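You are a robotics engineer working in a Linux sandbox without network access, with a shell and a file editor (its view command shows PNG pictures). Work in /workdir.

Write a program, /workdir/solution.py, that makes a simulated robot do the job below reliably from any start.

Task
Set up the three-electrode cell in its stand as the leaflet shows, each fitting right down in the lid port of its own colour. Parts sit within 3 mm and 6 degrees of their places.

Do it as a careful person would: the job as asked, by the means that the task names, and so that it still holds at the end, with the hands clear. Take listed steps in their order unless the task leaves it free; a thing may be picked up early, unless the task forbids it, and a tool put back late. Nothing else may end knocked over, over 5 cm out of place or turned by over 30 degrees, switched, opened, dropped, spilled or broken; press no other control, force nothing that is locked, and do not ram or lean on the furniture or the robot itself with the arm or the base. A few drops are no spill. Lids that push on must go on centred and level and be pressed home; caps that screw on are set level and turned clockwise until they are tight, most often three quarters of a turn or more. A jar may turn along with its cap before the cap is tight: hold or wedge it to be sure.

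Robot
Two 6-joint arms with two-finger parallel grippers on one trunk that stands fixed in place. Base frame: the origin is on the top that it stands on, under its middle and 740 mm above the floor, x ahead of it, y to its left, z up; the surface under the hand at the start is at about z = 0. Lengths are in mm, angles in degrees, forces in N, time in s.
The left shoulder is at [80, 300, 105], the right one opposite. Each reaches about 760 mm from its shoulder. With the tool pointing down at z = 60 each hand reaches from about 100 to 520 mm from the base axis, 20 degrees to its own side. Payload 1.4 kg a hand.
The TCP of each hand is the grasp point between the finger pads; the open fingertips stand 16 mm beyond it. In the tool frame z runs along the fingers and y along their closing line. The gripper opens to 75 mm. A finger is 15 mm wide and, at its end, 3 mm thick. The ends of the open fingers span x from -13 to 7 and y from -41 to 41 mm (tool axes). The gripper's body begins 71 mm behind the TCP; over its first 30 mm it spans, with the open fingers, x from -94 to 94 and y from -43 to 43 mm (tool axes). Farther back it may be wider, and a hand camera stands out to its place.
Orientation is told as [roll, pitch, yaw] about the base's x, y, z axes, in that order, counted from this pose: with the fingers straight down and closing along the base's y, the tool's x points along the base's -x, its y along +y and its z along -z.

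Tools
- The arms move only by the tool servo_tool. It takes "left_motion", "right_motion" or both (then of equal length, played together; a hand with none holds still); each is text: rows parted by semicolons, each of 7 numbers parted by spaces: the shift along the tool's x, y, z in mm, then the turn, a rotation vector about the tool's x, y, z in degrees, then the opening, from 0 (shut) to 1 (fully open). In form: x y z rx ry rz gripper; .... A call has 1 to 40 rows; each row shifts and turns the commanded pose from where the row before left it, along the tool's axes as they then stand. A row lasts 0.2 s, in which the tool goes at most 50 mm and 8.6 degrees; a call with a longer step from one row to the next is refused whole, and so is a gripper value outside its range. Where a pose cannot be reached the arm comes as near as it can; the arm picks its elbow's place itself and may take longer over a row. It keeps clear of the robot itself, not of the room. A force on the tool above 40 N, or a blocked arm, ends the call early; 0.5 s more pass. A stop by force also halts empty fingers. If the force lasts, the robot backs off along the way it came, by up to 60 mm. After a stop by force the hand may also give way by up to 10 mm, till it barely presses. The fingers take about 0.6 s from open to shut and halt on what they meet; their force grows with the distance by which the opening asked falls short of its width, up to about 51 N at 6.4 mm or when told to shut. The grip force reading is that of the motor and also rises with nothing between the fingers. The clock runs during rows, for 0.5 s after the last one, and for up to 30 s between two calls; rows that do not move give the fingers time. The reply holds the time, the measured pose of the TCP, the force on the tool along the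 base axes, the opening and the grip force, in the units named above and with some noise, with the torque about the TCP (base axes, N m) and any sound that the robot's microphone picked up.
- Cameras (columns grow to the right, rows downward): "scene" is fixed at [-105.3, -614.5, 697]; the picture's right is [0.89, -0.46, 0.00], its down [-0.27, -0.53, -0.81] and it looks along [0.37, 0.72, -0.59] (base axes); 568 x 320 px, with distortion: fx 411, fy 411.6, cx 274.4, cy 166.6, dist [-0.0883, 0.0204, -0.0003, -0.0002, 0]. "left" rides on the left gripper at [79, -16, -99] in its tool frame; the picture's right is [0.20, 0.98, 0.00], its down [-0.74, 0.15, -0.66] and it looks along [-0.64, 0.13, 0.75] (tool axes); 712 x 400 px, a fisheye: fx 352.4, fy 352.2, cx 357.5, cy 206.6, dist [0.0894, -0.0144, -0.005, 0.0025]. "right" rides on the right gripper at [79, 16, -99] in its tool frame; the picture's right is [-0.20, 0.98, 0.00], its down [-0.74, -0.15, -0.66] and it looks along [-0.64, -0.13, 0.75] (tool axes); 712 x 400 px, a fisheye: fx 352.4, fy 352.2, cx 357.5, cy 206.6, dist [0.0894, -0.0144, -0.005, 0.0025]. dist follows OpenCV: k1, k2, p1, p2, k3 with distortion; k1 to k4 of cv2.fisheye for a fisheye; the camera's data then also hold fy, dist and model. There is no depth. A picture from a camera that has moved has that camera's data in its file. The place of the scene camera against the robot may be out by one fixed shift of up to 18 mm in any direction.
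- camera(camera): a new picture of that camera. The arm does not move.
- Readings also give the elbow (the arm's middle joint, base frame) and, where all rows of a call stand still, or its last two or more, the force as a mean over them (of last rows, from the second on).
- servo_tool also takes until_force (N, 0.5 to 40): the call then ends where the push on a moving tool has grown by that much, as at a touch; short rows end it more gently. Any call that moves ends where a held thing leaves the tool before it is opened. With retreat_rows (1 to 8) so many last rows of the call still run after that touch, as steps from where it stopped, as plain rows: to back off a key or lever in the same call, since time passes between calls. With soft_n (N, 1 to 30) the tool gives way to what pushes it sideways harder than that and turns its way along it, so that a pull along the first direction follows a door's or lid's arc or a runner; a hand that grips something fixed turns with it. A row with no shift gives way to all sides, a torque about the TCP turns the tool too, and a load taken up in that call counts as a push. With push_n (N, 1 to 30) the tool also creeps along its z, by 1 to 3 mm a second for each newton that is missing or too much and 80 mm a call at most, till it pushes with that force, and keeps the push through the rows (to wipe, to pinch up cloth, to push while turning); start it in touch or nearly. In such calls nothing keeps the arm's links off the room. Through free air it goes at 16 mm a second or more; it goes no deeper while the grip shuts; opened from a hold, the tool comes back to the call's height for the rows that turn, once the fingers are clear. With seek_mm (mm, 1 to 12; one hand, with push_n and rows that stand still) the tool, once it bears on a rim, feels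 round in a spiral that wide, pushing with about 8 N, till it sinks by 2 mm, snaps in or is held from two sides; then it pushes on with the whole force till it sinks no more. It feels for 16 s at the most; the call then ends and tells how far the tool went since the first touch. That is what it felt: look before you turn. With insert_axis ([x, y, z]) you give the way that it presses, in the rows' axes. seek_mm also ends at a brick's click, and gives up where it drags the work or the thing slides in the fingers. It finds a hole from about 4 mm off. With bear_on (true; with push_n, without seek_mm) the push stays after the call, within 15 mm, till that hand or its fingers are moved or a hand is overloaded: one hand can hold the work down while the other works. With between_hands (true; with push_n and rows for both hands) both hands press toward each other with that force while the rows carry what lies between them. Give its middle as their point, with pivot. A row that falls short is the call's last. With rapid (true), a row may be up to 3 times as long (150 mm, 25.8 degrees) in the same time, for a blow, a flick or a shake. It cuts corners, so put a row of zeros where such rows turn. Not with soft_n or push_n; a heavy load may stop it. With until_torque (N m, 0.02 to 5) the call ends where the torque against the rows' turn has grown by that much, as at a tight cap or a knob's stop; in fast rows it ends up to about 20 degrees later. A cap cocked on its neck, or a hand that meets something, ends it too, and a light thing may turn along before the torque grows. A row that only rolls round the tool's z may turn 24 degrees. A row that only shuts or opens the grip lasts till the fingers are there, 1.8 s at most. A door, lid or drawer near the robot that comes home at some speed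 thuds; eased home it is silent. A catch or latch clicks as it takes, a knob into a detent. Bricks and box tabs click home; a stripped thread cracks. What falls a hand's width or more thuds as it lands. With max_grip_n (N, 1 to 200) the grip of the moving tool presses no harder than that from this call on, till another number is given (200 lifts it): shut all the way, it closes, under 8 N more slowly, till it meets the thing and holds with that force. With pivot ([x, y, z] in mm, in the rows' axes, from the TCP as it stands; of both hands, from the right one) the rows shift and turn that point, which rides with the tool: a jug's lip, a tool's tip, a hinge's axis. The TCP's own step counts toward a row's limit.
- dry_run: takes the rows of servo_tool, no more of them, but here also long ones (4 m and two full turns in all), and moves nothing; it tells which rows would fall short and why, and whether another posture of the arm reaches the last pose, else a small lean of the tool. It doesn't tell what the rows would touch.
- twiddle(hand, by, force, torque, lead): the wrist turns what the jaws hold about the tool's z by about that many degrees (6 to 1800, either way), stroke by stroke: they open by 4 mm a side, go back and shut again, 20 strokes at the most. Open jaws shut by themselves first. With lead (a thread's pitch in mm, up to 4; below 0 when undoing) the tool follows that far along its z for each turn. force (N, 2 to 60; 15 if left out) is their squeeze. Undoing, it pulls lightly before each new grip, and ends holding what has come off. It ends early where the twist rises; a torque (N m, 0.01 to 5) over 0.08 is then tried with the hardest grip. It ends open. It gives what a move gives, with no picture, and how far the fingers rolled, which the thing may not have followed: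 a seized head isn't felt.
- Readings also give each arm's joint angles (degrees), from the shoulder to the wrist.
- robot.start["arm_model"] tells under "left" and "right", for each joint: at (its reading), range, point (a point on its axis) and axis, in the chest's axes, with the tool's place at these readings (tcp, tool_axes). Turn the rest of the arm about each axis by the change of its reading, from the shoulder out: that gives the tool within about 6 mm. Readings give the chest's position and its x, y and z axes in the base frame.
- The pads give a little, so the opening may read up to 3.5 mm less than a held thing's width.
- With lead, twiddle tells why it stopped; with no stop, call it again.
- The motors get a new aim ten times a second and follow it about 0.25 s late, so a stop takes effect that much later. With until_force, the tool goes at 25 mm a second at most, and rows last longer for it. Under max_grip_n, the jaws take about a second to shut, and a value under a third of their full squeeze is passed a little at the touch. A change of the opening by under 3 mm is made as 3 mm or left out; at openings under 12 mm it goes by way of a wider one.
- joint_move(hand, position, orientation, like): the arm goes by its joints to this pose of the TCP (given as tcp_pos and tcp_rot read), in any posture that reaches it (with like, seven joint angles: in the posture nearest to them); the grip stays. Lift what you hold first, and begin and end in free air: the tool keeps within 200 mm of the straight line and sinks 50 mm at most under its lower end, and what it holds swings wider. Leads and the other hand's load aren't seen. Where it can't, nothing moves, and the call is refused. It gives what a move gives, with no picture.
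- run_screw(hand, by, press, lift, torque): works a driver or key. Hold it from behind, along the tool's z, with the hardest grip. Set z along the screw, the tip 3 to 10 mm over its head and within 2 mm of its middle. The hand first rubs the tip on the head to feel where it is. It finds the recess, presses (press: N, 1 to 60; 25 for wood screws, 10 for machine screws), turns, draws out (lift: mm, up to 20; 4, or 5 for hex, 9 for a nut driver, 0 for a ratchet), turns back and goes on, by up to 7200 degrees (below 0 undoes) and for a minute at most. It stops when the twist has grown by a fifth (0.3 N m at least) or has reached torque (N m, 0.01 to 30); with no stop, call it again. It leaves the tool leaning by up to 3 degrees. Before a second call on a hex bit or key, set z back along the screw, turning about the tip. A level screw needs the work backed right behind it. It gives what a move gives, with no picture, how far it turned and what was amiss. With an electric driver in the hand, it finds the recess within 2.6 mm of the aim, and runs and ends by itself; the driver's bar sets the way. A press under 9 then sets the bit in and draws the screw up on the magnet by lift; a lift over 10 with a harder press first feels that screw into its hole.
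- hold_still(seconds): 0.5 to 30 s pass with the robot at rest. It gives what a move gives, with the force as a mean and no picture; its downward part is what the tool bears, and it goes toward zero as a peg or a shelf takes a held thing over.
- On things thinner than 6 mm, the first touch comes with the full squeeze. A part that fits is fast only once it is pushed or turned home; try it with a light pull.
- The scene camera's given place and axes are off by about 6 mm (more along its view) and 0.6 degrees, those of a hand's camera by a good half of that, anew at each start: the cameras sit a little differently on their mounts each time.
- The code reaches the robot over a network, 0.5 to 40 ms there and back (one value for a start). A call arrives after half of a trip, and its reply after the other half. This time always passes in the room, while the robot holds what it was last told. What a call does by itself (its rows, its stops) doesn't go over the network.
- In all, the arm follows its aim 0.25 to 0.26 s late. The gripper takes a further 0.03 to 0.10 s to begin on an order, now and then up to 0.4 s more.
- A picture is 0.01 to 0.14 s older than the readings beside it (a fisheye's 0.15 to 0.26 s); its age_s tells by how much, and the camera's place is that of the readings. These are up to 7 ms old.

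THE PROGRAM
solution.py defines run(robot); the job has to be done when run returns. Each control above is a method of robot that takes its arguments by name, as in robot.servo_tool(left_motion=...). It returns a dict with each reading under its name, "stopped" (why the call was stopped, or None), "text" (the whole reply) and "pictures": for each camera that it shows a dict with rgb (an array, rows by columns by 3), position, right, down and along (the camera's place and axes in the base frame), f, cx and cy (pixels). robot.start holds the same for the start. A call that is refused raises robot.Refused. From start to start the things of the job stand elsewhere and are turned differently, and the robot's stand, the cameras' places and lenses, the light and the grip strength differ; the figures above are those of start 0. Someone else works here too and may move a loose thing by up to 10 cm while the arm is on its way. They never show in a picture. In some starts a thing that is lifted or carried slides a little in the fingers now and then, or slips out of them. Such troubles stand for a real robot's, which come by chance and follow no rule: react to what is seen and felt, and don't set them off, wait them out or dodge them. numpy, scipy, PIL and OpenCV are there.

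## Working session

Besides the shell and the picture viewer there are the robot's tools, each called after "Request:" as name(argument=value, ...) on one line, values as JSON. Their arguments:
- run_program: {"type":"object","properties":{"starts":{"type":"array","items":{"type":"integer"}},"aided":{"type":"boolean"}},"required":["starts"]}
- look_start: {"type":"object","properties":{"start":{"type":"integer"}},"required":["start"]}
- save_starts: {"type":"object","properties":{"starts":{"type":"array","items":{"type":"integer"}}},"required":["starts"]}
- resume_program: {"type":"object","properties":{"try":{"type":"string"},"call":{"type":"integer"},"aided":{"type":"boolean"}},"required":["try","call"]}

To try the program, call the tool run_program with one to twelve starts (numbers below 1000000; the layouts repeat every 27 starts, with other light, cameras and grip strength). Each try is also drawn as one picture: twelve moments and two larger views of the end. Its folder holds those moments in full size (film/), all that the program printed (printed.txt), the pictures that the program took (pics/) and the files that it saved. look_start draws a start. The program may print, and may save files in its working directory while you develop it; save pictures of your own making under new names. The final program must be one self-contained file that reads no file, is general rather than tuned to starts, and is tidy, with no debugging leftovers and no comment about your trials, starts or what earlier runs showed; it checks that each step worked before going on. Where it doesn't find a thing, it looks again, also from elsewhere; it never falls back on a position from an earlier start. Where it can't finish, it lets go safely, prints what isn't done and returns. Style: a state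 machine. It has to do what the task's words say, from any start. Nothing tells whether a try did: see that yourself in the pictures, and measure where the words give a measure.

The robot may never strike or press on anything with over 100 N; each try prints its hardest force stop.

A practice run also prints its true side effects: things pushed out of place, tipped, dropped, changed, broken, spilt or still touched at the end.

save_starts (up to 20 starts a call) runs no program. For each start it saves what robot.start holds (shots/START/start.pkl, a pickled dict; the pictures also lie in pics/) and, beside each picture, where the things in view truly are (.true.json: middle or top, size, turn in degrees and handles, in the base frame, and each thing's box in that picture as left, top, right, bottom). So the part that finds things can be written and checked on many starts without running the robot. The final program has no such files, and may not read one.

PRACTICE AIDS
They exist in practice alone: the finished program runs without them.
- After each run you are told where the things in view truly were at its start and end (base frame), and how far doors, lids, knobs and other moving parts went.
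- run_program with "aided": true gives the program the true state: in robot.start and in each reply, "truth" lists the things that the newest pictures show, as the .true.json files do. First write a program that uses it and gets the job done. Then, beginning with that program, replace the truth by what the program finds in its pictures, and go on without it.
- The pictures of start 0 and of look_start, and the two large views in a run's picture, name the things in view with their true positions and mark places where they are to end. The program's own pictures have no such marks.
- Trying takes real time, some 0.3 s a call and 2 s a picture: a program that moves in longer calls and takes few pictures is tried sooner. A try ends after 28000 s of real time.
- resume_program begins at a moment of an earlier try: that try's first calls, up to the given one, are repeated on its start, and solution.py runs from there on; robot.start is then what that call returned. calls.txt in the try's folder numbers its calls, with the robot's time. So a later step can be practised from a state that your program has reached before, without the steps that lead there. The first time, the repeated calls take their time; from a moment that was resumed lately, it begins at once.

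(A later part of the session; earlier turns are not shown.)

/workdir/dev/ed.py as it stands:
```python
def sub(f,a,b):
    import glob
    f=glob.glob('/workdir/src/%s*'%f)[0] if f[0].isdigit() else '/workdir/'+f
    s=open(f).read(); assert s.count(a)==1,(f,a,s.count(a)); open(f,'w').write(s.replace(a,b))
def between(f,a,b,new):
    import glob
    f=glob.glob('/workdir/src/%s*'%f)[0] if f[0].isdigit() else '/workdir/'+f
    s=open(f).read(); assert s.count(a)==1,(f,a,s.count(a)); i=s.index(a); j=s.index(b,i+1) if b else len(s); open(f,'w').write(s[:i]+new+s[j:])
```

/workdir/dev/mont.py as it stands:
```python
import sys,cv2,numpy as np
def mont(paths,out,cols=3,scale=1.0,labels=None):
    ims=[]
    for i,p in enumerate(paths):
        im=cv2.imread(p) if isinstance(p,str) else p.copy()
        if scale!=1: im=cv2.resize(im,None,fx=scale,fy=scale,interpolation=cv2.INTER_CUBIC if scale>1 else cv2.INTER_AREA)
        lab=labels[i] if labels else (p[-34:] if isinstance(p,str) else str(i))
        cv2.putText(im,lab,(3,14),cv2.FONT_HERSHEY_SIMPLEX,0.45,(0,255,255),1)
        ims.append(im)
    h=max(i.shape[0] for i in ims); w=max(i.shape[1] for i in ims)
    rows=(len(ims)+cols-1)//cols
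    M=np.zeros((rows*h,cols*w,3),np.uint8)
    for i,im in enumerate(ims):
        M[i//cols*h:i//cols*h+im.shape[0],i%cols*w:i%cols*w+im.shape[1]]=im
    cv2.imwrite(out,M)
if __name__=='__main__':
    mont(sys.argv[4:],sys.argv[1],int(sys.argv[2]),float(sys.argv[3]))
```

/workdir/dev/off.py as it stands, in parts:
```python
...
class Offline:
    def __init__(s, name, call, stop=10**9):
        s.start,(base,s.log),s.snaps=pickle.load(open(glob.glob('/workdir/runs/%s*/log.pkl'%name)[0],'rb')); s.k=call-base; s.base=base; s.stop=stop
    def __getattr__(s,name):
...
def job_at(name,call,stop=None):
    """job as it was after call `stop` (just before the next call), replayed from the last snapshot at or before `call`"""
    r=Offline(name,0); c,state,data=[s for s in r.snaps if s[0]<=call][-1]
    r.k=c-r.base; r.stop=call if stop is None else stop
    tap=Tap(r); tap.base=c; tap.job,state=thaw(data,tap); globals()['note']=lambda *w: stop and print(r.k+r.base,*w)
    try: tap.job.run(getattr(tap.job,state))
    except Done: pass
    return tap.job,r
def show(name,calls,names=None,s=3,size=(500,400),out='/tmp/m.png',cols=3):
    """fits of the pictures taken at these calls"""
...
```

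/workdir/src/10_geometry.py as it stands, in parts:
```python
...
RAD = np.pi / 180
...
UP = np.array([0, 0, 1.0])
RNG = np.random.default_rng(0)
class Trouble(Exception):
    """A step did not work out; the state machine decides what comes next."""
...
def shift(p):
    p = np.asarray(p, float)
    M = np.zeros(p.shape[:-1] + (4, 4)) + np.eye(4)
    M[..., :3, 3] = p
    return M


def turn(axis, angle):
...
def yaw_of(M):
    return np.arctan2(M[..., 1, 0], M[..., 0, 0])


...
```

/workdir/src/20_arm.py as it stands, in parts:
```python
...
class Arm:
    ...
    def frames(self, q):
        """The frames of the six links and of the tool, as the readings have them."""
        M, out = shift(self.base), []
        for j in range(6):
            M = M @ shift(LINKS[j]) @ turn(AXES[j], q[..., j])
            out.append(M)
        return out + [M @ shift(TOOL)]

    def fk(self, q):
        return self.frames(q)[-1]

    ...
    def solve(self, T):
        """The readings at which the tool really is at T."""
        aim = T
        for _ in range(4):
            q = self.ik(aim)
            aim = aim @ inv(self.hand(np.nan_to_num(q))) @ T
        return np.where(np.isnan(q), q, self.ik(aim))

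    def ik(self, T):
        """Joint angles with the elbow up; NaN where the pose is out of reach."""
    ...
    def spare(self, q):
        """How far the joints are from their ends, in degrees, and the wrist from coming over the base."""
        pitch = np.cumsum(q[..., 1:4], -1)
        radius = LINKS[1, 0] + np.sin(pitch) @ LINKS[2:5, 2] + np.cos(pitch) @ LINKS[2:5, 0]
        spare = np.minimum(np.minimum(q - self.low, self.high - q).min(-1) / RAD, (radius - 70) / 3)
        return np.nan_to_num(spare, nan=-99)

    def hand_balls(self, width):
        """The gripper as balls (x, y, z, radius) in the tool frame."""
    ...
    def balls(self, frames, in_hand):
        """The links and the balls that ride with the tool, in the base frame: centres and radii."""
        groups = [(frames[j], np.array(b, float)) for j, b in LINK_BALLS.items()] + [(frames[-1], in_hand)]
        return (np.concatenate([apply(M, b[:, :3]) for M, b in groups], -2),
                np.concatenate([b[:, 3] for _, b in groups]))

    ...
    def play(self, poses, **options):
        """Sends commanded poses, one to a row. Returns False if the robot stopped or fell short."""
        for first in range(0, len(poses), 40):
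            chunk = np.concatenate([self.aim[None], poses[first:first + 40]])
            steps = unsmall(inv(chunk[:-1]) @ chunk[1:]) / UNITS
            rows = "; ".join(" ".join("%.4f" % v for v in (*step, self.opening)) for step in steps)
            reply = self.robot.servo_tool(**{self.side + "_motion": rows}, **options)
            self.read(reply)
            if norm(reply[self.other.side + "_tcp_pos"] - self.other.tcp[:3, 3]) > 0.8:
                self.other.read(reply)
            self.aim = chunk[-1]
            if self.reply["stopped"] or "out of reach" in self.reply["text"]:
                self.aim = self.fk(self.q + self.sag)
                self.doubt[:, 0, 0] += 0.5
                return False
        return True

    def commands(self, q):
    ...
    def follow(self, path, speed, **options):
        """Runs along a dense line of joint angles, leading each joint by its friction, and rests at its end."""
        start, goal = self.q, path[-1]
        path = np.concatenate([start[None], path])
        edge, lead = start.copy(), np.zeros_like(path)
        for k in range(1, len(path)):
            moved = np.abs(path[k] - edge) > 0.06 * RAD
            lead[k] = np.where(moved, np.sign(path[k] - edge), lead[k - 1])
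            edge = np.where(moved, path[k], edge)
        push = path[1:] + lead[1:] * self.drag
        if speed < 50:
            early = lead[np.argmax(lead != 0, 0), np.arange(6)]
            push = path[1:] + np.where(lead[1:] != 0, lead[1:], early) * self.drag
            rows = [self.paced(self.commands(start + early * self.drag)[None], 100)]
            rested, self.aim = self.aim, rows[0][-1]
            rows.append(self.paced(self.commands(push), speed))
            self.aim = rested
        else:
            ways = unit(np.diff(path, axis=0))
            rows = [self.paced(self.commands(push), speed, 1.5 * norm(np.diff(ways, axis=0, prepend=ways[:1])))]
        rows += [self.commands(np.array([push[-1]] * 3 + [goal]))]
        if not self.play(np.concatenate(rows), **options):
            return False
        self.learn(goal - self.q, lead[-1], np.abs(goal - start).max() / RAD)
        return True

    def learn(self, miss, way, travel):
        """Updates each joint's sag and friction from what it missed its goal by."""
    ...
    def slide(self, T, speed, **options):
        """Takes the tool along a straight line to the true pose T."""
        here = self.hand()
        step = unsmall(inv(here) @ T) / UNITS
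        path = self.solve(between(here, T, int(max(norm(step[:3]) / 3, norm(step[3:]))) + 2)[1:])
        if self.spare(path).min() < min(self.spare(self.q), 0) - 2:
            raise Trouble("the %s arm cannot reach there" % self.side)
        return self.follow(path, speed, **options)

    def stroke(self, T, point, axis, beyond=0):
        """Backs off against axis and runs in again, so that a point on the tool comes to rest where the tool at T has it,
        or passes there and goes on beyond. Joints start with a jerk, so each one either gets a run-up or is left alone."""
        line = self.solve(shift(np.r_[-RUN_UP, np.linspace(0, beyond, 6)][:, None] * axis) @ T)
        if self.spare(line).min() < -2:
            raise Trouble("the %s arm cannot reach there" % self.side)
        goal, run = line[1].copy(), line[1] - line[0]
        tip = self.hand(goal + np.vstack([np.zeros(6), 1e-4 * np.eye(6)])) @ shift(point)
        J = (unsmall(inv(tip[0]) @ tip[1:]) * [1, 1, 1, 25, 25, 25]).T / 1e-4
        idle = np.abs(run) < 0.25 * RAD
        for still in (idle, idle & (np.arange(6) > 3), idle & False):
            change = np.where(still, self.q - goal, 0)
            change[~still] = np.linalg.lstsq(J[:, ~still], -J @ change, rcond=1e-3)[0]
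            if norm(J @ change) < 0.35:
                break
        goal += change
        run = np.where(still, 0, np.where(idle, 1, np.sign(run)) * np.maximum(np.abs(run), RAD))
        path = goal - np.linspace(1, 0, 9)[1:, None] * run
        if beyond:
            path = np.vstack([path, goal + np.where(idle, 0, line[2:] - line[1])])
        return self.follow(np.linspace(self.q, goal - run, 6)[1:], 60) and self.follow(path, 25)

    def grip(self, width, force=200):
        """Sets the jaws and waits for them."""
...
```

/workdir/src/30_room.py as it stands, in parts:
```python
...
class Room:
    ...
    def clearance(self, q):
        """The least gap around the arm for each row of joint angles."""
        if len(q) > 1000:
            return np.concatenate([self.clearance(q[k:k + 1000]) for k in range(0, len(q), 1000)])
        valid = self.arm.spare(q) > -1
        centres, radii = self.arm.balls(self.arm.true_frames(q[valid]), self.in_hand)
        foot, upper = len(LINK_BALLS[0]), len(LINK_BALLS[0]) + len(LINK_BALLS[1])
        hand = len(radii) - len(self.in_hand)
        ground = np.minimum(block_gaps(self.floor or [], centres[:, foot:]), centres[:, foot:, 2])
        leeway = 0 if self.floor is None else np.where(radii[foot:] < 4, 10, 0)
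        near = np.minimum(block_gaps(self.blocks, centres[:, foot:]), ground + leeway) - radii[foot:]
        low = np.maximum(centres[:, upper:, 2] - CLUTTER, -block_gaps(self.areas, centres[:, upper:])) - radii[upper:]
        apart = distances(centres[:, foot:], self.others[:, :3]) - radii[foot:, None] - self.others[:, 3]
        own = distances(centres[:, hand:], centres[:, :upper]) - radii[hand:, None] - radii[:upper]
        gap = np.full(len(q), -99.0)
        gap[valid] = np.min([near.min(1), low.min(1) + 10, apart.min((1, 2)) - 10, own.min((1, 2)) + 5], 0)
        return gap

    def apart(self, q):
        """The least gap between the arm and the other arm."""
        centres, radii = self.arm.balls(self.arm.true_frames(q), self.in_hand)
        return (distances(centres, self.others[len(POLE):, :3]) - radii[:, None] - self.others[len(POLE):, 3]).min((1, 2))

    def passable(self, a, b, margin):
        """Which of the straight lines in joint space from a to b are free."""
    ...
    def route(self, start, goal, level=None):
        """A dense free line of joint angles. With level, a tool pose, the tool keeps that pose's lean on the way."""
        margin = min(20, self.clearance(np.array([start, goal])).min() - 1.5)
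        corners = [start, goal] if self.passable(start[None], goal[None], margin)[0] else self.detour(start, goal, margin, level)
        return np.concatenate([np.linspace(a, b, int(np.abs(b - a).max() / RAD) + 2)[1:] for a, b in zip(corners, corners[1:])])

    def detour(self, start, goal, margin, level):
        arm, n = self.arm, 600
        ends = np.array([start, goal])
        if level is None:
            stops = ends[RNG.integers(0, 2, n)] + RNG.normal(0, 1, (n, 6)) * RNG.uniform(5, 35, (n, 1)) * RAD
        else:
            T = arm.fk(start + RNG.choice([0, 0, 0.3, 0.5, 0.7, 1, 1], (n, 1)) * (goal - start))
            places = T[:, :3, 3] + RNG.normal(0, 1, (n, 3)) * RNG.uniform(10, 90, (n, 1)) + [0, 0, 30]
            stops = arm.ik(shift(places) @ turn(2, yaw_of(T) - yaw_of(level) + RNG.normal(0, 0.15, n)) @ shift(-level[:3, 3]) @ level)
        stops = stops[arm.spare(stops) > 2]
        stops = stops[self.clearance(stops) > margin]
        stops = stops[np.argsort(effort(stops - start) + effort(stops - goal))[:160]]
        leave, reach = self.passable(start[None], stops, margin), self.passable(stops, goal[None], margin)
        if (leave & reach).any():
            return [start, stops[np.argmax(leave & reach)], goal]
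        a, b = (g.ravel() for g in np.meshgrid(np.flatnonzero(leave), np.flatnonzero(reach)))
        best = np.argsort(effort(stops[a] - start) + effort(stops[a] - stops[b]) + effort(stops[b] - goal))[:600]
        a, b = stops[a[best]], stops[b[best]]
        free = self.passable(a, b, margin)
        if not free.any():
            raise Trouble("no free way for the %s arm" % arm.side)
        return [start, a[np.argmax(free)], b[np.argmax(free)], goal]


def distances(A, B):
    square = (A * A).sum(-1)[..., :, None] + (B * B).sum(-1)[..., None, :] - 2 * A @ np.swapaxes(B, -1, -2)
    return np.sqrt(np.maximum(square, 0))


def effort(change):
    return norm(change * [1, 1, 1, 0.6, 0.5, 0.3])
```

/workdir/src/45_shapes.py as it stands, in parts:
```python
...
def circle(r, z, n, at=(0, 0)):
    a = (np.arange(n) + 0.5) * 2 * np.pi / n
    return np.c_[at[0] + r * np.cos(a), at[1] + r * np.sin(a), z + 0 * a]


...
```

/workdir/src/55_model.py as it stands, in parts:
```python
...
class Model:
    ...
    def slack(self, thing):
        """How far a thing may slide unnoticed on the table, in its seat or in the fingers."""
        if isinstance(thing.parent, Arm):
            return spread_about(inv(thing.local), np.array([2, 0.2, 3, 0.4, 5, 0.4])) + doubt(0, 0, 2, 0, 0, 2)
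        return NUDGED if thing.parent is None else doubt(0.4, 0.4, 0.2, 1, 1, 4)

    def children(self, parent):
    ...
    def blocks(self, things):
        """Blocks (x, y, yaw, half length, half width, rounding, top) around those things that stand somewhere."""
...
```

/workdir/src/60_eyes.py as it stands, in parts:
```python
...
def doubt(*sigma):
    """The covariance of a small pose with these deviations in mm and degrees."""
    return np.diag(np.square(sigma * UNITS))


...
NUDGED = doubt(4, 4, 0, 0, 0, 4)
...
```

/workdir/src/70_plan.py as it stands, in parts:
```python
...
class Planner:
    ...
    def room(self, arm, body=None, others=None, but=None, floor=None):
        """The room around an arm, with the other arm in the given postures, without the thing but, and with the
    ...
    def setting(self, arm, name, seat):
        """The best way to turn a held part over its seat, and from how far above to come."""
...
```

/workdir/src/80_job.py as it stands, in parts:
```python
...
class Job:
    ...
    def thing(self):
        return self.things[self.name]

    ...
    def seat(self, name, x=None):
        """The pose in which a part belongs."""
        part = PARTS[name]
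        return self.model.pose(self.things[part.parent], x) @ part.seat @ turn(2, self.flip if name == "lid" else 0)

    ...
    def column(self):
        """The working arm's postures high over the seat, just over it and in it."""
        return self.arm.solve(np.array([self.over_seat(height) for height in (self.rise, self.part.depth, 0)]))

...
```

```bash
cd /workdir/dev; sed -i "s#glob.glob('/workdir/runs/%s\*/log.pkl'%name)\[0\]#(glob.glob('/workdir/runs/%s/log.pkl'%name) or glob.glob('/workdir/runs/%s*/log.pkl'%name))[0]#" off.py; cat lib.py; cat > t5.py <<'E'
from off import *
j,r=job_at('016_start2',28)
a=j.arm; print(a.q/RAD, a.tcp[:3,3], a.base, a.reply['left_elbow'], a.reply['left_joint angles'])
fr=a.frames(a.q)
c,rad=a.balls(fr,a.hand_balls(a.width))
D=distances(c,c)-rad[:,None]-rad
hand=len(rad)-len(a.hand_balls(a.width))
for i in range(7):
    k=hand+np.argmin(D[i,hand:]); print(i,c[i].round(),rad[i],'->',k-hand,c[k].round(),rad[k],D[i,k].round(1))
for M in fr: print(M[:3,3].round())
print(j.plan.room(a).clearance(a.q[None]))
print(r.log[22][2]['text'])
E
python3 t5.py; ls ../runs/016_start2 ../runs/016_start2/film
```

```text
import sys,glob,pickle,json,os,time
sys.path.insert(0,'/workdir/dev')
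for _f in sorted(glob.glob('/workdir/src/*.py')): exec(compile(open(_f).read(),_f,'exec'))
from mont import mont
np.set_printoptions(precision=2,suppress=True,linewidth=200)
class Fake:
    def __init__(s,start): s.start=start
def shot(n): return pickle.load(open(f'/workdir/shots/{n}/start.pkl','rb'))
-- grasp cell
   TEXT 23 ["left hand out of reach, approached as far as the arm can: row 9 (row 9: the arm would meet the robot's body; short by 8.0 mm and 2.0 degrees)"]
grip miss [ 4.9  1.6 16.6]
   TEXT 25 ["left hand out of reach, approached as far as the arm can: row 6 (row 6: the arm would meet the robot's body; short by 4.0 mm and 0.0 degrees)"]
grip miss [ 5.5  2.5 13.9]
   TEXT 26 ["left hand out of reach, approached as far as the arm can: row 1 (row 1: the arm would meet the robot's body; short by 5.0 mm and 4.0 degrees)"]
grip miss [ 5.5  2.5 13.9]
   TEXT 27 ["left hand out of reach, approached as far as the arm can: row 1 (row 1: the arm would meet the robot's body; short by 5.0 mm and 4.0 degrees)"]
grip miss [ 5.5  2.6 13.8]
   TEXT 28 ["left hand out of reach, approached as far as the arm can: row 1 (row 1: the arm would meet the robot's body; short by 5.0 mm and 3.0 degrees)"]
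[ 10.38 -25.94 139.55  50.56  -0.13  -7.52] [234.6 326.5  56.1] [ 60. 300.  -0.] [-34.0, 282.9, 342.1] [-10.3, -26.0, 0.0, 139.6, 50.6, 90.2, 7.6]
0 [ 60. 300.  35.] 48.0 -> 12 [140. 283. 131.] 19.0 59.1
1 [ 80. 304. 105.] 50.0 -> 12 [140. 283. 131.] 19.0 -0.2
2 [ 54. 299. 159.] 40.0 -> 12 [140. 283. 131.] 19.0 32.9
3 [ 32. 295. 204.] 40.0 -> 12 [140. 283. 131.] 19.0 71.6
4 [ 11. 291. 249.] 40.0 -> 12 [140. 283. 131.] 19.0 116.0
5 [-11. 287. 294.] 40.0 -> 12 [140. 283. 131.] 19.0 162.9
6 [-34. 283. 342.] 46.0 -> 0 [229. 331. 232.] 35.0 208.6
[ 60. 300.   0.]
[ 80. 304. 105.]
[-34. 283. 342.]
[211. 328. 299.]
[230. 331. 228.]
[230. 331. 228.]
[235. 326.  56.]
[6.44]
time: 55.2
left_tcp_pos: [232.9, 327.0, 58.5]
left_tcp_rot: [-1.2, -15.7, 17.9]
left_contact_force: [0.6, -3.0, 5.2]
left_wrist_torque: [0.03, 0.18, 0.12]
left_gripper_width: 75.1
left_grasp_force: 0.0
left_joint angles: [-9.9, -26.4, 0.0, 139.3, 51.4, 90.9, 7.7]
left_elbow: [-36.0, 282.9, 341.9]
left hand out of reach, approached as far as the arm can: row 9 (row 9: the arm would meet the robot's body; short by 8.0 mm and 2.0 degrees)
right_tcp_pos: [201.0, -26.8, 321.3]
right_tcp_rot: [57.7, 20.9, -4.3]
right_contact_force: [-1.0, -1.2, -2.1]
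right_wrist_torque: [0.01, 0.0, -0.03]
right_gripper_width: 0.0
right_grasp_force: 35.4
right_joint angles: [32.1, -13.1, 0.0, 96.7, 61.4, 37.5, 65.8]
right_elbow: [26.1, -321.0, 362.0]
left joints allow a turn about the tool's z of: [0.0, -110.0]
chest position: [0.1, -0.0, 105.1]
chest axes: [[1.0, 0.0, 0.0], [0.0, 1.0, 0.0], [0.0, 0.0, 1.0]]
../runs/016_start2:
calls.txt
film
film.png
log.pkl
notes.txt
pics
printed.txt
solution.py

../runs/016_start2/film:
00_0s.png
01_28s.png
02_59s.png
03_95s.png
04_124s.png
05_156s.png
06_197s.png
07_251s.png
08_322s.png
09_450s.png
10_558s.png
11_667s.png
```

```bash
cd /workdir/dev; cat > t6.py <<'E'
from off import *
show('016_start20',[169,172,173,215,217,219],s=4,size=(520,440))
E
python3 t6.py
```

```text
-- lower red
down [-0.41 -0.81 12.41] [-1.3  0.5 -0.3]
down [-0.92 -0.64  0.02] [0.9 0.3 0.7]
169 r sta 0.73 n134 sh0.59 su1 | lid 0.92 n145 sh0.64 su2 | cel 0.41 n48 sh0.38 su1 | cel 0.28 n48 sh0.39 su7 | bla 0.56 n32 sh0.50 su0 | bla 0.56 n32 sh0.50 su0 | yel 0.63 n30 sh0.30 su0 | red 0.80 n28 sh0.19 su1
-- check red
172 l sta 1.00 n25 sh0.13 su3 | lid 0.98 n137 sh0.61 su0 | cel 0.44 n12 sh0.09 su3 | bla 0.73 n33 sh0.49 su1 | yel 0.76 n37 sh0.37 su0 | red 0.85 n65 sh0.74 su9
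-- check red
173 r sta 0.75 n134 sh0.58 su1 | lid 0.91 n154 sh0.68 su0 | cel 0.36 n49 sh0.38 su1 | cel 0.24 n49 sh0.40 su17 | bla 0.66 n32 sh0.50 su2 | yel 0.73 n63 sh0.62 su1 | red 0.77 n76 sh0.73 su41 | red 0.78 n76 sh0.75 su9
-- carry blue
215 l sta 0.91 n124 sh0.53 su1 | lid 0.99 n142 sh0.64 su4 | cel 0.53 n48 sh0.39 su0 | bla 0.82 n33 sh0.49 su0 | yel 0.76 n38 sh0.38 su1 | red 0.60 n75 sh0.74 su0 | red 0.59 n75 sh0.74 su0 | blu 0.98 n61 sh0.76 su9
-- align blue
217 l sta 0.90 n122 sh0.53 su0 | lid 0.98 n143 sh0.63 su0 | cel 0.52 n49 sh0.39 su1 | bla 0.79 n33 sh0.49 su0 | yel 0.76 n38 sh0.38 su0 | red 0.60 n75 sh0.74 su0 | red 0.59 n75 sh0.74 su0 | blu 0.86 n57 sh0.71 su1
-- align blue
offset [ 0.85  0.52 64.49] [0.66 0.31 0.4 ] lean 0.4
219 l sta 0.90 n165 sh0.71 su1 | lid 0.94 n135 sh0.60 su0 | gre 0.98 n108 sh0.56 su0 | cel 0.67 n54 sh0.42 su0 | bla 0.76 n33 sh0.46 su1 | yel 0.66 n35 sh0.34 su1 | red 0.81 n79 sh0.74 su1 | blu 0.92 n26 sh0.49 su8
```

View /tmp/m.png

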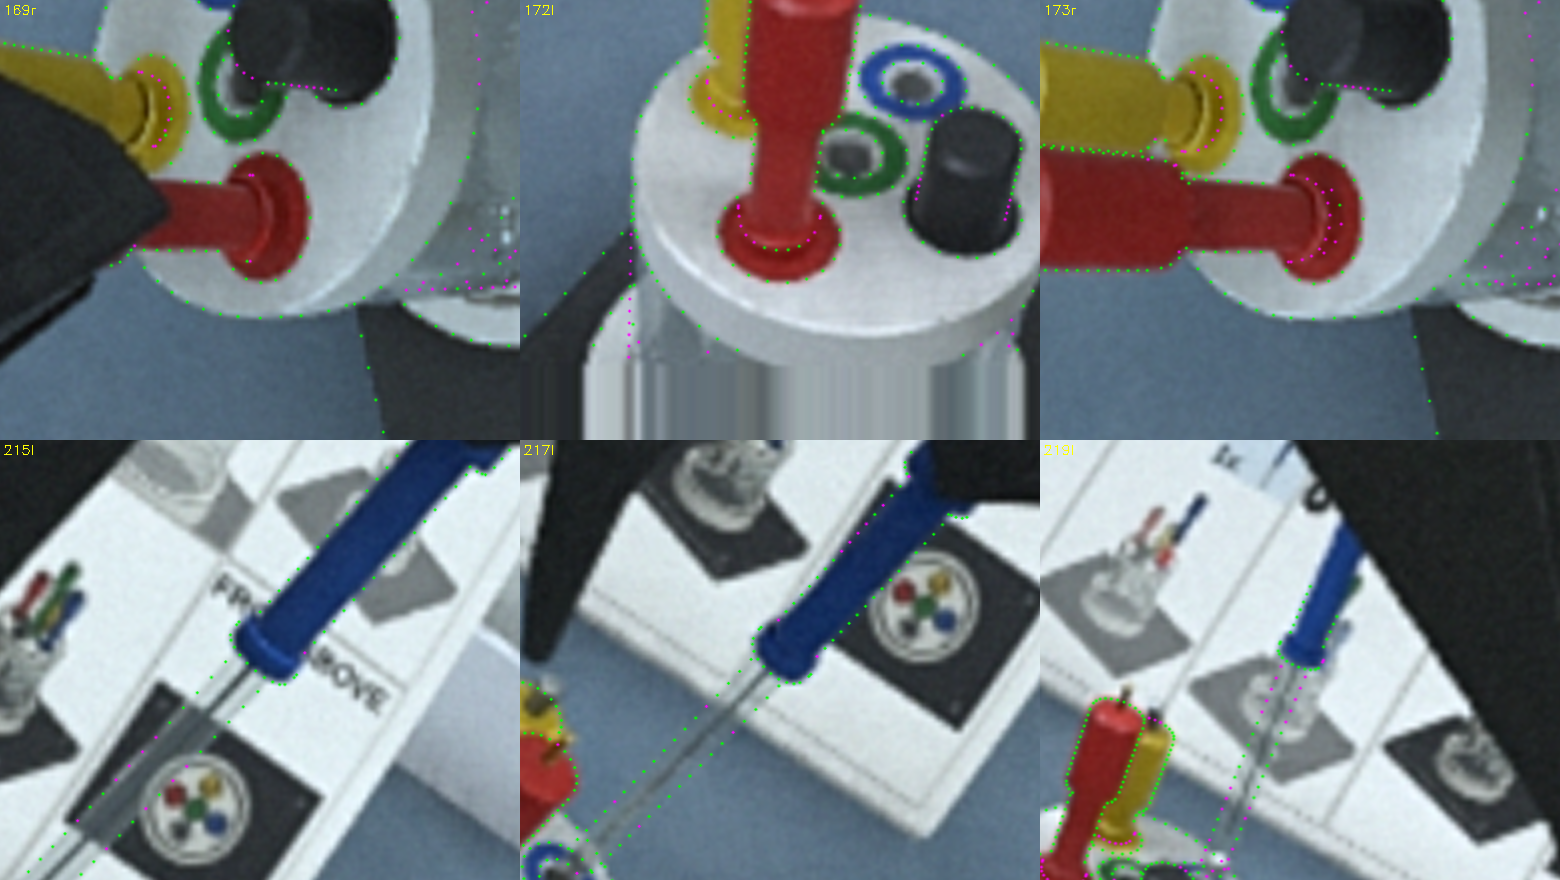

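```bash
cd /workdir/dev; cat > e1.py <<'E'
from ed import *
# arm: stops raise Trouble
sub('20','"""Sends commanded poses, one to a row. Returns False if the robot stopped or fell short."""','"""Sends commanded poses, one to a row."""')
sub('20','''            if self.reply["stopped"] or "out of reach" in self.reply["text"]:
                self.aim = self.fk(self.q + self.sag)
                self.doubt[:, 0, 0] += 0.5
                return False
        return True
''','''            if reply["stopped"] or "out of reach" in reply["text"]:
                self.aim = self.fk(self.q + self.sag)
                self.doubt[:, 0, 0] += 0.5
                raise Trouble("the %s arm stopped short (%s)" % (self.side, reply["stopped"] or "out of reach"))
''')
sub('20','''        if not self.play(np.concatenate(rows), **options):
            return False
        self.learn(goal - self.q, lead[-1], np.abs(goal - start).max() / RAD)
        return True
''','''        self.play(np.concatenate(rows), **options)
        self.learn(goal - self.q, lead[-1], np.abs(goal - start).max() / RAD)
''')
sub('20','        return self.follow(path, speed, **options)\n','        self.follow(path, speed, **options)\n')
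sub('20','''        return self.follow(np.linspace(self.q, goal - run, 6)[1:], 60) and self.follow(path, 25)
''','''        self.follow(np.linspace(self.q, goal - run, 6)[1:], 60)
        self.follow(path, 25)
''')
sub('30','own.min((1, 2)) + 5], 0)','own.min((1, 2)) - 7], 0)')
between('30','        corners = [start, goal] if self.passable','        return np.concatenate([np.linspace(a, b','''        corners = [start, goal] if self.passable(start[None], goal[None], margin)[0] else None
        for reach in (1, 1, 1.6, 0.6):
            corners = corners or self.detour(start, goal, margin, level, reach)
            margin = min(margin, max(0.7 * margin, 6))
        if not corners:
            raise Trouble("no free way for the %s arm" % self.arm.side)
''')
sub('30','''    def detour(self, start, goal, margin, level):
''','''    def detour(self, start, goal, margin, level, reach):
        """The corners of a free way over one or two random stops that stray by about reach times the usual, or None."""
''')
sub('30','RNG.uniform(5, 35, (n, 1)) * RAD','RNG.uniform(5, 35, (n, 1)) * reach * RAD')
sub('30','''            places = T[:, :3, 3] + RNG.normal(0, 1, (n, 3)) * RNG.uniform(10, 90, (n, 1)) + [0, 0, 30]
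''','''            places = T[:, :3, 3] + reach * (RNG.normal(0, 1, (n, 3)) * RNG.uniform(10, 90, (n, 1)) + RNG.uniform(0, 80, (n, 1)) * UP)
''')
sub('30','''        leave, reach = self.passable(start[None], stops, margin), self.passable(stops, goal[None], margin)
        if (leave & reach).any():
            return [start, stops[np.argmax(leave & reach)], goal]
        a, b = (g.ravel() for g in np.meshgrid(np.flatnonzero(leave), np.flatnonzero(reach)))
''','''        leave, arrive = self.passable(start[None], stops, margin), self.passable(stops, goal[None], margin)
        if (leave & arrive).any():
            return [start, stops[np.argmax(leave & arrive)], goal]
        a, b = (g.ravel() for g in np.meshgrid(np.flatnonzero(leave), np.flatnonzero(arrive)))
''')
sub('30','''        if not free.any():
            raise Trouble("no free way for the %s arm" % arm.side)
        return [start, a[np.argmax(free)], b[np.argmax(free)], goal]
''','''        return [start, a[np.argmax(free)], b[np.argmax(free)], goal] if free.any() else None
''')
sub('55','''        return NUDGED if thing.parent is None else doubt(0.4, 0.4, 0.2, 1, 1, 4)
''','''        return NUDGED if thing.parent is None else doubt(0.4, 0.4, 0.2, 1, 1, 4 * (thing.name == "lid"))
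''')
E
python3 e1.py; cat plantest.py; cat > t7.py <<'E'
from off import *
for c in (158,192):
    j,r=job_at('016_start18',c-1,c)
    a=j.arm
    print(j.name,a.hand()[:3,3],j.rise)
    j.twist,j.rise=j.plan.setting(a,j.name,j.seat(j.name)); col=j.column()
    room=j.plan.room(a); print(room.clearance(np.array([a.q,col[0]])), a.q/RAD, col[0]/RAD, a.other.tcp[:3,3], a.hand(col[0])[:3,3])
    for k in range(3):
        t=time.time()
        try: print(len(room.route(a.q,col[0],a.hand())),time.time()-t)
        except Trouble as e: print(e)
E
python3 t7.py
```

```text
from replay import *
NAMES['leaflet']='leaflet'
def layout(n):
    T={}
    for k in (n,n+27):
      for c in ('scene','left','right'):
        f=f'/workdir/shots/{k}/pics/000_{c}.true.json'
        if os.path.exists(f):
            for t in json.load(open(f))['things']: T[NAMES.get(t['name'])]=t
    T.setdefault('leaflet',dict(centre=[620,-300],yaw=-90))
    return T
if __name__=='__main__':
  for n in map(int,sys.argv[1:]):
    T=layout(n)
    if not all(k in T for k in ('stand','cell','lid','rack')): print(n,'incomplete'); continue
    j=Job(Fake(shot(n if n!=14 else 41))); m=j.model; j.eyes.label=1
    for k in FOUND:
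        if k in T: m.put(j.things[k],None,tpose(T[k])@shift([0,-96*(k=='leaflet'),0]),IN_HOLE)
    line=''; t0=time.time()
    for name in PARTS:
        th=j.things[name]; j.plan.open_up(m.pose(th)[:3,3],j.seat(name)[:3,3])
        try:
            arm,hold,height,rise=j.plan.grip(name,j.seat(name)); G=m.pose(th)@inv(hold); a=j.plan.rate(arm,name,G[None],hold,th.parent,PARTS[name].openings[0])[0][0]; q=arm.solve(G)
            m.put(th,arm,hold,IN_HOLE); tw,r2=j.plan.setting(arm,name,j.seat(name)); G=j.seat(name)@tw@inv(hold); b=j.plan.rate(arm,name,G[None],hold,j.things[PARTS[name].parent],PARTS[name].openings[1])[0][0]
            line+=' %s:%s%.0f%s %.0f/%.0f'%(name[:3],arm.side[0],180-lean_of(hold)/RAD,'^'*int(height!=PARTS[name].grips[0][0]),a,b)
        except Trouble as e: line+=' %s:FAIL'%name
        p=j.things[PARTS[name].parent]; m.put(th,p,inv(m.pose(p))@j.seat(name),IN_HOLE)
    print(n,line,'%.0fs'%(time.time()-t0))
-- lift blue
158       truth [237.0, -575.0, 169.0] -111.0 0
-- carry blue
blue [ 218.69 -569.05  225.74] 88.0
[27.68 15.7 ] [-58.35  -1.81  84.2   68.49  -2.33  -2.75] [  2.71 -34.14 101.32  84.28  -0.81   1.15] [ 229.8 -202.4  171.2] [ 203.47 -287.6   241.1 ]
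74 3.6737332344055176
64 5.98768949508667
99 1.3866362571716309
-- lift green
192       truth [264.0, -500.0, 177.0] -111.0 0
-- carry green
green [ 247.43 -494.55  238.35] 88.0
[28.37  8.15] [-44.42  -9.22  87.74  72.78   0.64   2.44] [  3.63 -28.6   95.71  85.28   1.56   5.63] [ 187.2 -195.1  225.7] [ 221.01 -288.5   253.13]
82 3.1390249729156494
no free way for the right arm
78 2.9317421913146973
```

```bash
cd /workdir/dev; cat > e1.py <<'E'
from ed import *
between('30','    def detour(self','def distances','''    def detour(self, start, goal, margin, level, reach):
        """The corners of a free way over one or two stops, or None. They lie over its ends or stray by about reach."""
        arm, n = self.arm, 600
        ends = np.array([start, goal])
        if level is None:
            stops = ends[RNG.integers(0, 2, n)] + RNG.normal(0, 1, (n, 6)) * RNG.uniform(5, 35, (n, 1)) * reach * RAD
        else:
            T = arm.fk(start + RNG.choice([0, 0, 0.3, 0.5, 0.7, 1, 1], (n, 1)) * (goal - start))
            places = T[:, :3, 3] + RNG.normal(0, 1, (n, 3)) * RNG.uniform(10, 90, (n, 1)) * reach + 30 * UP
            stops = arm.ik(shift(places) @ turn(2, yaw_of(T) - yaw_of(level) + RNG.normal(0, 0.15, n)) @ shift(-level[:3, 3]) @ level)
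        over = arm.ik(shift(np.outer(np.arange(15, 150, 15), UP))[:, None] @ arm.fk(ends)).reshape(-1, 6)
        stops = np.vstack([over, stops[np.argsort(effort(stops - start) + effort(stops - goal))]])
        stops = stops[arm.spare(stops) > 2]
        stops = stops[self.clearance(stops) > margin][:160]
        leave, arrive = stops[self.passable(start[None], stops, margin)], stops[self.passable(stops, goal[None], margin)]
        a, b = np.repeat(leave, len(arrive), 0), np.tile(arrive, (len(leave), 1))
        order = np.argsort(effort(a - start) + effort(a - b) + effort(b - goal))
        for batch in order[:100], order[100::len(order) // 500 + 1]:
            free = batch[self.passable(a[batch], b[batch], margin)]
            if len(free):
                return [start, a[free[0]], b[free[0]], goal]
        return None


''')
E
python3 e1.py; python3 t7.py; (python3 plantest.py 0 1 2 3 4 5 6 7 8 9 10 11 12 13 > /tmp/p1.txt & python3 plantest.py 14 15 16 17 18 19 20 21 22 23 24 25 26 > /tmp/p2.txt; wait); cat /tmp/p1.txt /tmp/p2.txt
```

```text
-- lift blue
158       truth [237.0, -575.0, 169.0] -111.0 0
-- carry blue
blue [ 218.69 -569.05  225.74] 88.0
[27.68 15.7 ] [-58.35  -1.81  84.2   68.49  -2.33  -2.75] [  2.71 -34.14 101.32  84.28  -0.81   1.15] [ 229.8 -202.4  171.2] [ 203.47 -287.6   241.1 ]
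62 3.330277681350708
63 3.3958442211151123
67 3.847203016281128
-- lift green
192       truth [264.0, -500.0, 177.0] -111.0 0
-- carry green
Setback: no free way for the right arm.
-- recover green
green [ 247.43 -494.55  238.35] 88.0
[28.37  8.15] [-44.42  -9.22  87.74  72.78   0.64   2.44] [  3.63 -28.6   95.71  85.28   1.56   5.63] [ 187.2 -195.1  225.7] [ 221.01 -288.5   253.13]
109 6.042710542678833
no free way for the right arm
no free way for the right arm
0  cel:l20 32/32 lid:l20 29/32 bla:l20 30/32 yel:l28 27/32 red:l28 32/27 blu:l28 31/31 gre:l44^ 32/23 2s
1  cel:l20 31/32 lid:l20 31/32 bla:l20 25/32 yel:l20 27/32 red:l28 28/32 blu:l20 31/26 gre:l44^ 32/26 2s
2  cel:l20 31/32 lid:l20 29/30 bla:l20 30/32 yel:l28 27/32 red:l20 32/27 blu:l28 31/30 gre:l44 32/27 1s
3  cel:l20 32/32 lid:l20 29/30 bla:l20 23/32 yel:l20 27/31 red:l28 26/31 blu:l28 31/30 gre:l44 27/25 2s
4  cel:r20 32/32 lid:r20 32/30 bla:r20 29/32 yel:r20 31/32 red:r28 31/29 blu:r20 31/26 gre:r36^ 32/19 1s
5  cel:r20 32/31 lid:r20 30/32 bla:r20 28/32 yel:r20 27/30 red:r28 31/25 blu:r28 32/30 gre:r52 32/27 1s
6  cel:r20 32/32 lid:r20 30/32 bla:r20 25/32 yel:r20 26/31 red:r28 30/30 blu:r28 32/30 gre:r36 32/27 1s
7  cel:r20 32/31 lid:r20 29/28 bla:r20 25/32 yel:r28 28/31 red:r28 28/31 blu:r28 32/29 gre:r44^ 32/23 1s
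8  cel:r20 32/32 lid:r20 32/32 bla:r20 29/32 yel:r20 30/30 red:r28 29/31 blu:r28 32/30 gre:r44^ 27/21 1s
9  cel:l4 22/31 lid:l20 31/32 bla:l20 30/32 yel:l20 29/30 red:l28 32/28 blu:l28 32/30 gre:l44 32/25 1s
10  cel:r20 31/32 lid:r20 30/32 bla:r20 29/32 yel:r20 31/31 red:r28 32/27 blu:r28 32/31 gre:r36 32/25 1s
11  cel:r20 31/32 lid:r20 30/32 bla:r20 28/32 yel:r20 28/32 red:r28 30/29 blu:r20 31/26 gre:r44 32/19 1s
12  cel:r20 32/32 lid:r20 29/29 bla:r20 29/32 yel:r20 29/31 red:r28 32/25 blu:r28 32/31 gre:r44 32/28 1s
13  cel:l20 32/31 lid:l20 30/32 bla:r20 28/31 yel:r20 31/28 red:l28 31/31 blu:r28 32/25 gre:r44 32/30 1s
14  cel:r20 32/31 lid:r20 32/30 bla:r20 29/32 yel:r20 31/30 red:r28 32/25 blu:r28 32/26 gre:r36^ 32/20 1s
15  cel:l20 32/31 lid:l20 31/32 bla:l20 30/32 yel:r28 29/28 red:l20 32/26 blu:l36 30/30 gre:r52 30/29 1s
16  cel:r20 32/31 lid:r20 32/32 bla:r20 28/32 yel:r20 29/31 red:r36 32/26 blu:r28 32/29 gre:r44^ 32/18 1s
17  cel:r20 32/31 lid:r20 31/31 bla:r20 28/32 yel:r20 28/31 red:r28 30/29 blu:r28 32/29 gre:r36 32/11 1s
18  cel:r20 32/31 lid:r20 30/31 bla:r20 27/32 yel:r20 27/30 red:r28 30/29 blu:r28 32/25 gre:r28 32/18 1s
19  cel:r20 32/32 lid:r20 28/28 bla:r20 29/32 yel:r20 31/31 red:r28 32/30 blu:r20 31/26 gre:r36 32/29 1s
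20  cel:l20 32/32 lid:l20 29/31 bla:r52 26/30 yel:r44 30/29 red:l28 31/30 blu:r44 32/28 gre:l44 30/29 2s
21  cel:r20 32/32 lid:r20 30/30 bla:r20 28/32 yel:r20 27/31 red:r20 28/29 blu:r28 32/31 gre:r44^ 32/22 1s
22  cel:l20 30/32 lid:l20 29/30 bla:l20 23/32 yel:l20 27/32 red:l36 30/27 blu:l28 32/31 gre:l44^ 32/25 1s
23  cel:r20 32/31 lid:r20 29/31 bla:r20 29/32 yel:r20 31/31 red:r28 28/25 blu:r28 32/29 gre:r44^ 27/19 1s
24  cel:r20 32/32 lid:r20 29/31 bla:r20 27/32 yel:r28 28/32 red:r28 30/28 blu:r28 32/30 gre:r36 32/27 1s
25  cel:r20 32/31 lid:r4 28/30 bla:r20 26/32 yel:r20 27/31 red:r28 29/30 blu:r28 32/30 gre:r44 30/28 1s
26  cel:l20 32/32 lid:l20 29/32 bla:l20 28/32 yel:l20 30/32 red:l28 29/32 blu:l28 32/31 gre:l44 31/21 1s
```

```bash
cd /workdir/dev; cat > t8.py <<'E'
from off import *
j,r=job_at('016_start18',191,192)
a=j.arm
j.twist,j.rise=j.plan.setting(a,j.name,j.seat(j.name)); col=j.column()
for others in (None,[]):
    room=j.plan.room(a,others=others)
    print(room.clearance(np.linspace(a.q,col[0],12)))
    for T in (a.hand(),a.hand(col[0])):
        q=a.solve(shift(np.outer(np.arange(0,150,15),UP))@T); print(room.clearance(q).round(), a.spare(q).round())
print(room.apart(col) if 0 else j.plan.room(a.other,others=col).apart(a.other.q[None]))
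print(j.model.blocks(j.things.values()))
E
python3 t8.py | tail -9 | cut -c1-900
```

```text
-- recover green
[28.37 31.28 33.88 36.24 44.25 58.22 62.94 46.77 31.21 15.36  3.83  8.15]
[ 28.  43.  58.  68.  73. -99. -99. -99. -99. -99.] [ 15.  12.   8.   4.  -0.  -5. -10. -18. -99. -99.]
[  8.   8. -99. -99. -99. -99. -99. -99. -99. -99.] [  3.  -0.  -4.  -7. -10. -14. -19. -24. -32. -99.]
[28.37 31.28 33.88 36.24 44.25 58.22 62.94 46.77 31.21 15.36  3.83  8.15]
[ 28.  43.  58.  73.  80. -99. -99. -99. -99. -99.] [ 15.  12.   8.   4.  -0.  -5. -10. -18. -99. -99.]
[  8.   8. -99. -99. -99. -99. -99. -99. -99. -99.] [  3.  -0.  -4.  -7. -10. -14. -19. -24. -32. -99.]
[45.53]
[(np.float64(227.82451652748762), np.float64(-288.7825708978857), np.float64(-0.14239929595031173), 70, 55, 0, np.float64(15.75354499788897)), (np.float64(227.81896348925093), np.float64(-288.7712758880668), np.float64(-0.14239929595031173), 0, 0, 37, np.float64(34.75354082911271)), (np.float64(226.01848518235204), np.float64(-288.752658061566), np.float64(3.008201134949462), 0, 0, 29.5, np.float64(95.19109907761197)), (np.float64(237.73183368960932), np.float64(-536.3620292693819), np.float64(-1.961095710590017), 115, 35, 0, np.float64(8.079269667595248)), (np.float64(237.71989456584805), np.float64(-536.3921256447587), np.float64(-1.961095710590017), 105, 15, 0, np.float64(78.07926217949137)), (np.float64(209.00872733716042), np.float64(-287.1171601815593), np.float64(3.0082270276209924), 0, 0, 6, np.float64(153.2867843879803)), (np.float64(209.11871240004433), np.float64(-287.17649552
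```

```bash
cd /workdir/dev; cat > e1.py <<'E'
from ed import *
sub('30','''            places = T[:, :3, 3] + RNG.normal(0, 1, (n, 3)) * RNG.uniform(10, 90, (n, 1)) * reach + 30 * UP
''','''            places = T[:, :3, 3] + RNG.normal(UP / 3, [1, 1, 0.6], (n, 3)) * RNG.uniform(10, 90, (n, 1)) * reach
''')
sub('30','''        for reach in (1, 1, 1.6, 0.6):
            corners = corners or self.detour(start, goal, margin, level, reach)
            margin = min(margin, max(0.7 * margin, 6))
''','''        for reach in (1, 0.5, 1.6, 0.5):
            corners = corners or self.detour(start, goal, margin, level, reach)
            margin = min(margin, max(0.7 * margin, 4))
''')
E
python3 e1.py; python3 t7.py
```

```text
-- lift blue
158       truth [237.0, -575.0, 169.0] -111.0 0
-- carry blue
blue [ 218.69 -569.05  225.74] 88.0
[27.68 15.7 ] [-58.35  -1.81  84.2   68.49  -2.33  -2.75] [  2.71 -34.14 101.32  84.28  -0.81   1.15] [ 229.8 -202.4  171.2] [ 203.47 -287.6   241.1 ]
85 1.257338523864746
78 3.371262550354004
66 1.1749255657196045
-- lift green
192       truth [264.0, -500.0, 177.0] -111.0 0
-- carry green
Setback: no free way for the right arm.
-- recover green
green [ 247.43 -494.55  238.35] 88.0
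[28.37  8.15] [-44.42  -9.22  87.74  72.78   0.64   2.44] [  3.63 -28.6   95.71  85.28   1.56   5.63] [ 187.2 -195.1  225.7] [ 221.01 -288.5   253.13]
70 5.365912675857544
no free way for the right arm
no free way for the right arm
```

```bash
cd /workdir/dev; cat > e1.py <<'E'
from ed import *
sub('30','''        over = arm.ik(shift(np.outer(np.arange(15, 150, 15), UP))[:, None] @ arm.fk(ends)).reshape(-1, 6)
        stops = np.vstack([over, stops''','''        offsets = np.vstack([np.outer(np.arange(15, 150, 15), UP), circle(45 * reach, 0, 24)])
        near = arm.ik(shift(offsets)[:, None] @ arm.fk(ends)).reshape(-1, 6)
        stops = np.vstack([near, stops''')
sub('30','They lie over its ends or stray by about reach.','They lie around its ends or stray by about reach.')
sub('30','stops = stops[arm.spare(stops) > 2]','stops = stops[arm.spare(stops) > 1]')
E
python3 e1.py; python3 t7.py
```

```text
-- lift blue
158       truth [237.0, -575.0, 169.0] -111.0 0
-- carry blue
blue [ 218.69 -569.05  225.74] 88.0
[27.68 15.7 ] [-58.35  -1.81  84.2   68.49  -2.33  -2.75] [  2.71 -34.14 101.32  84.28  -0.81   1.15] [ 229.8 -202.4  171.2] [ 203.47 -287.6   241.1 ]
63 3.205820322036743
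64 1.4549975395202637
68 4.165456056594849
-- lift green
192       truth [264.0, -500.0, 177.0] -111.0 0
-- carry green
green [ 247.43 -494.55  238.35] 88.0
[28.37  8.15] [-44.42  -9.22  87.74  72.78   0.64   2.44] [  3.63 -28.6   95.71  85.28   1.56   5.63] [ 187.2 -195.1  225.7] [ 221.01 -288.5   253.13]
81 2.019975185394287
81 1.9460163116455078
81 1.8883283138275146
```

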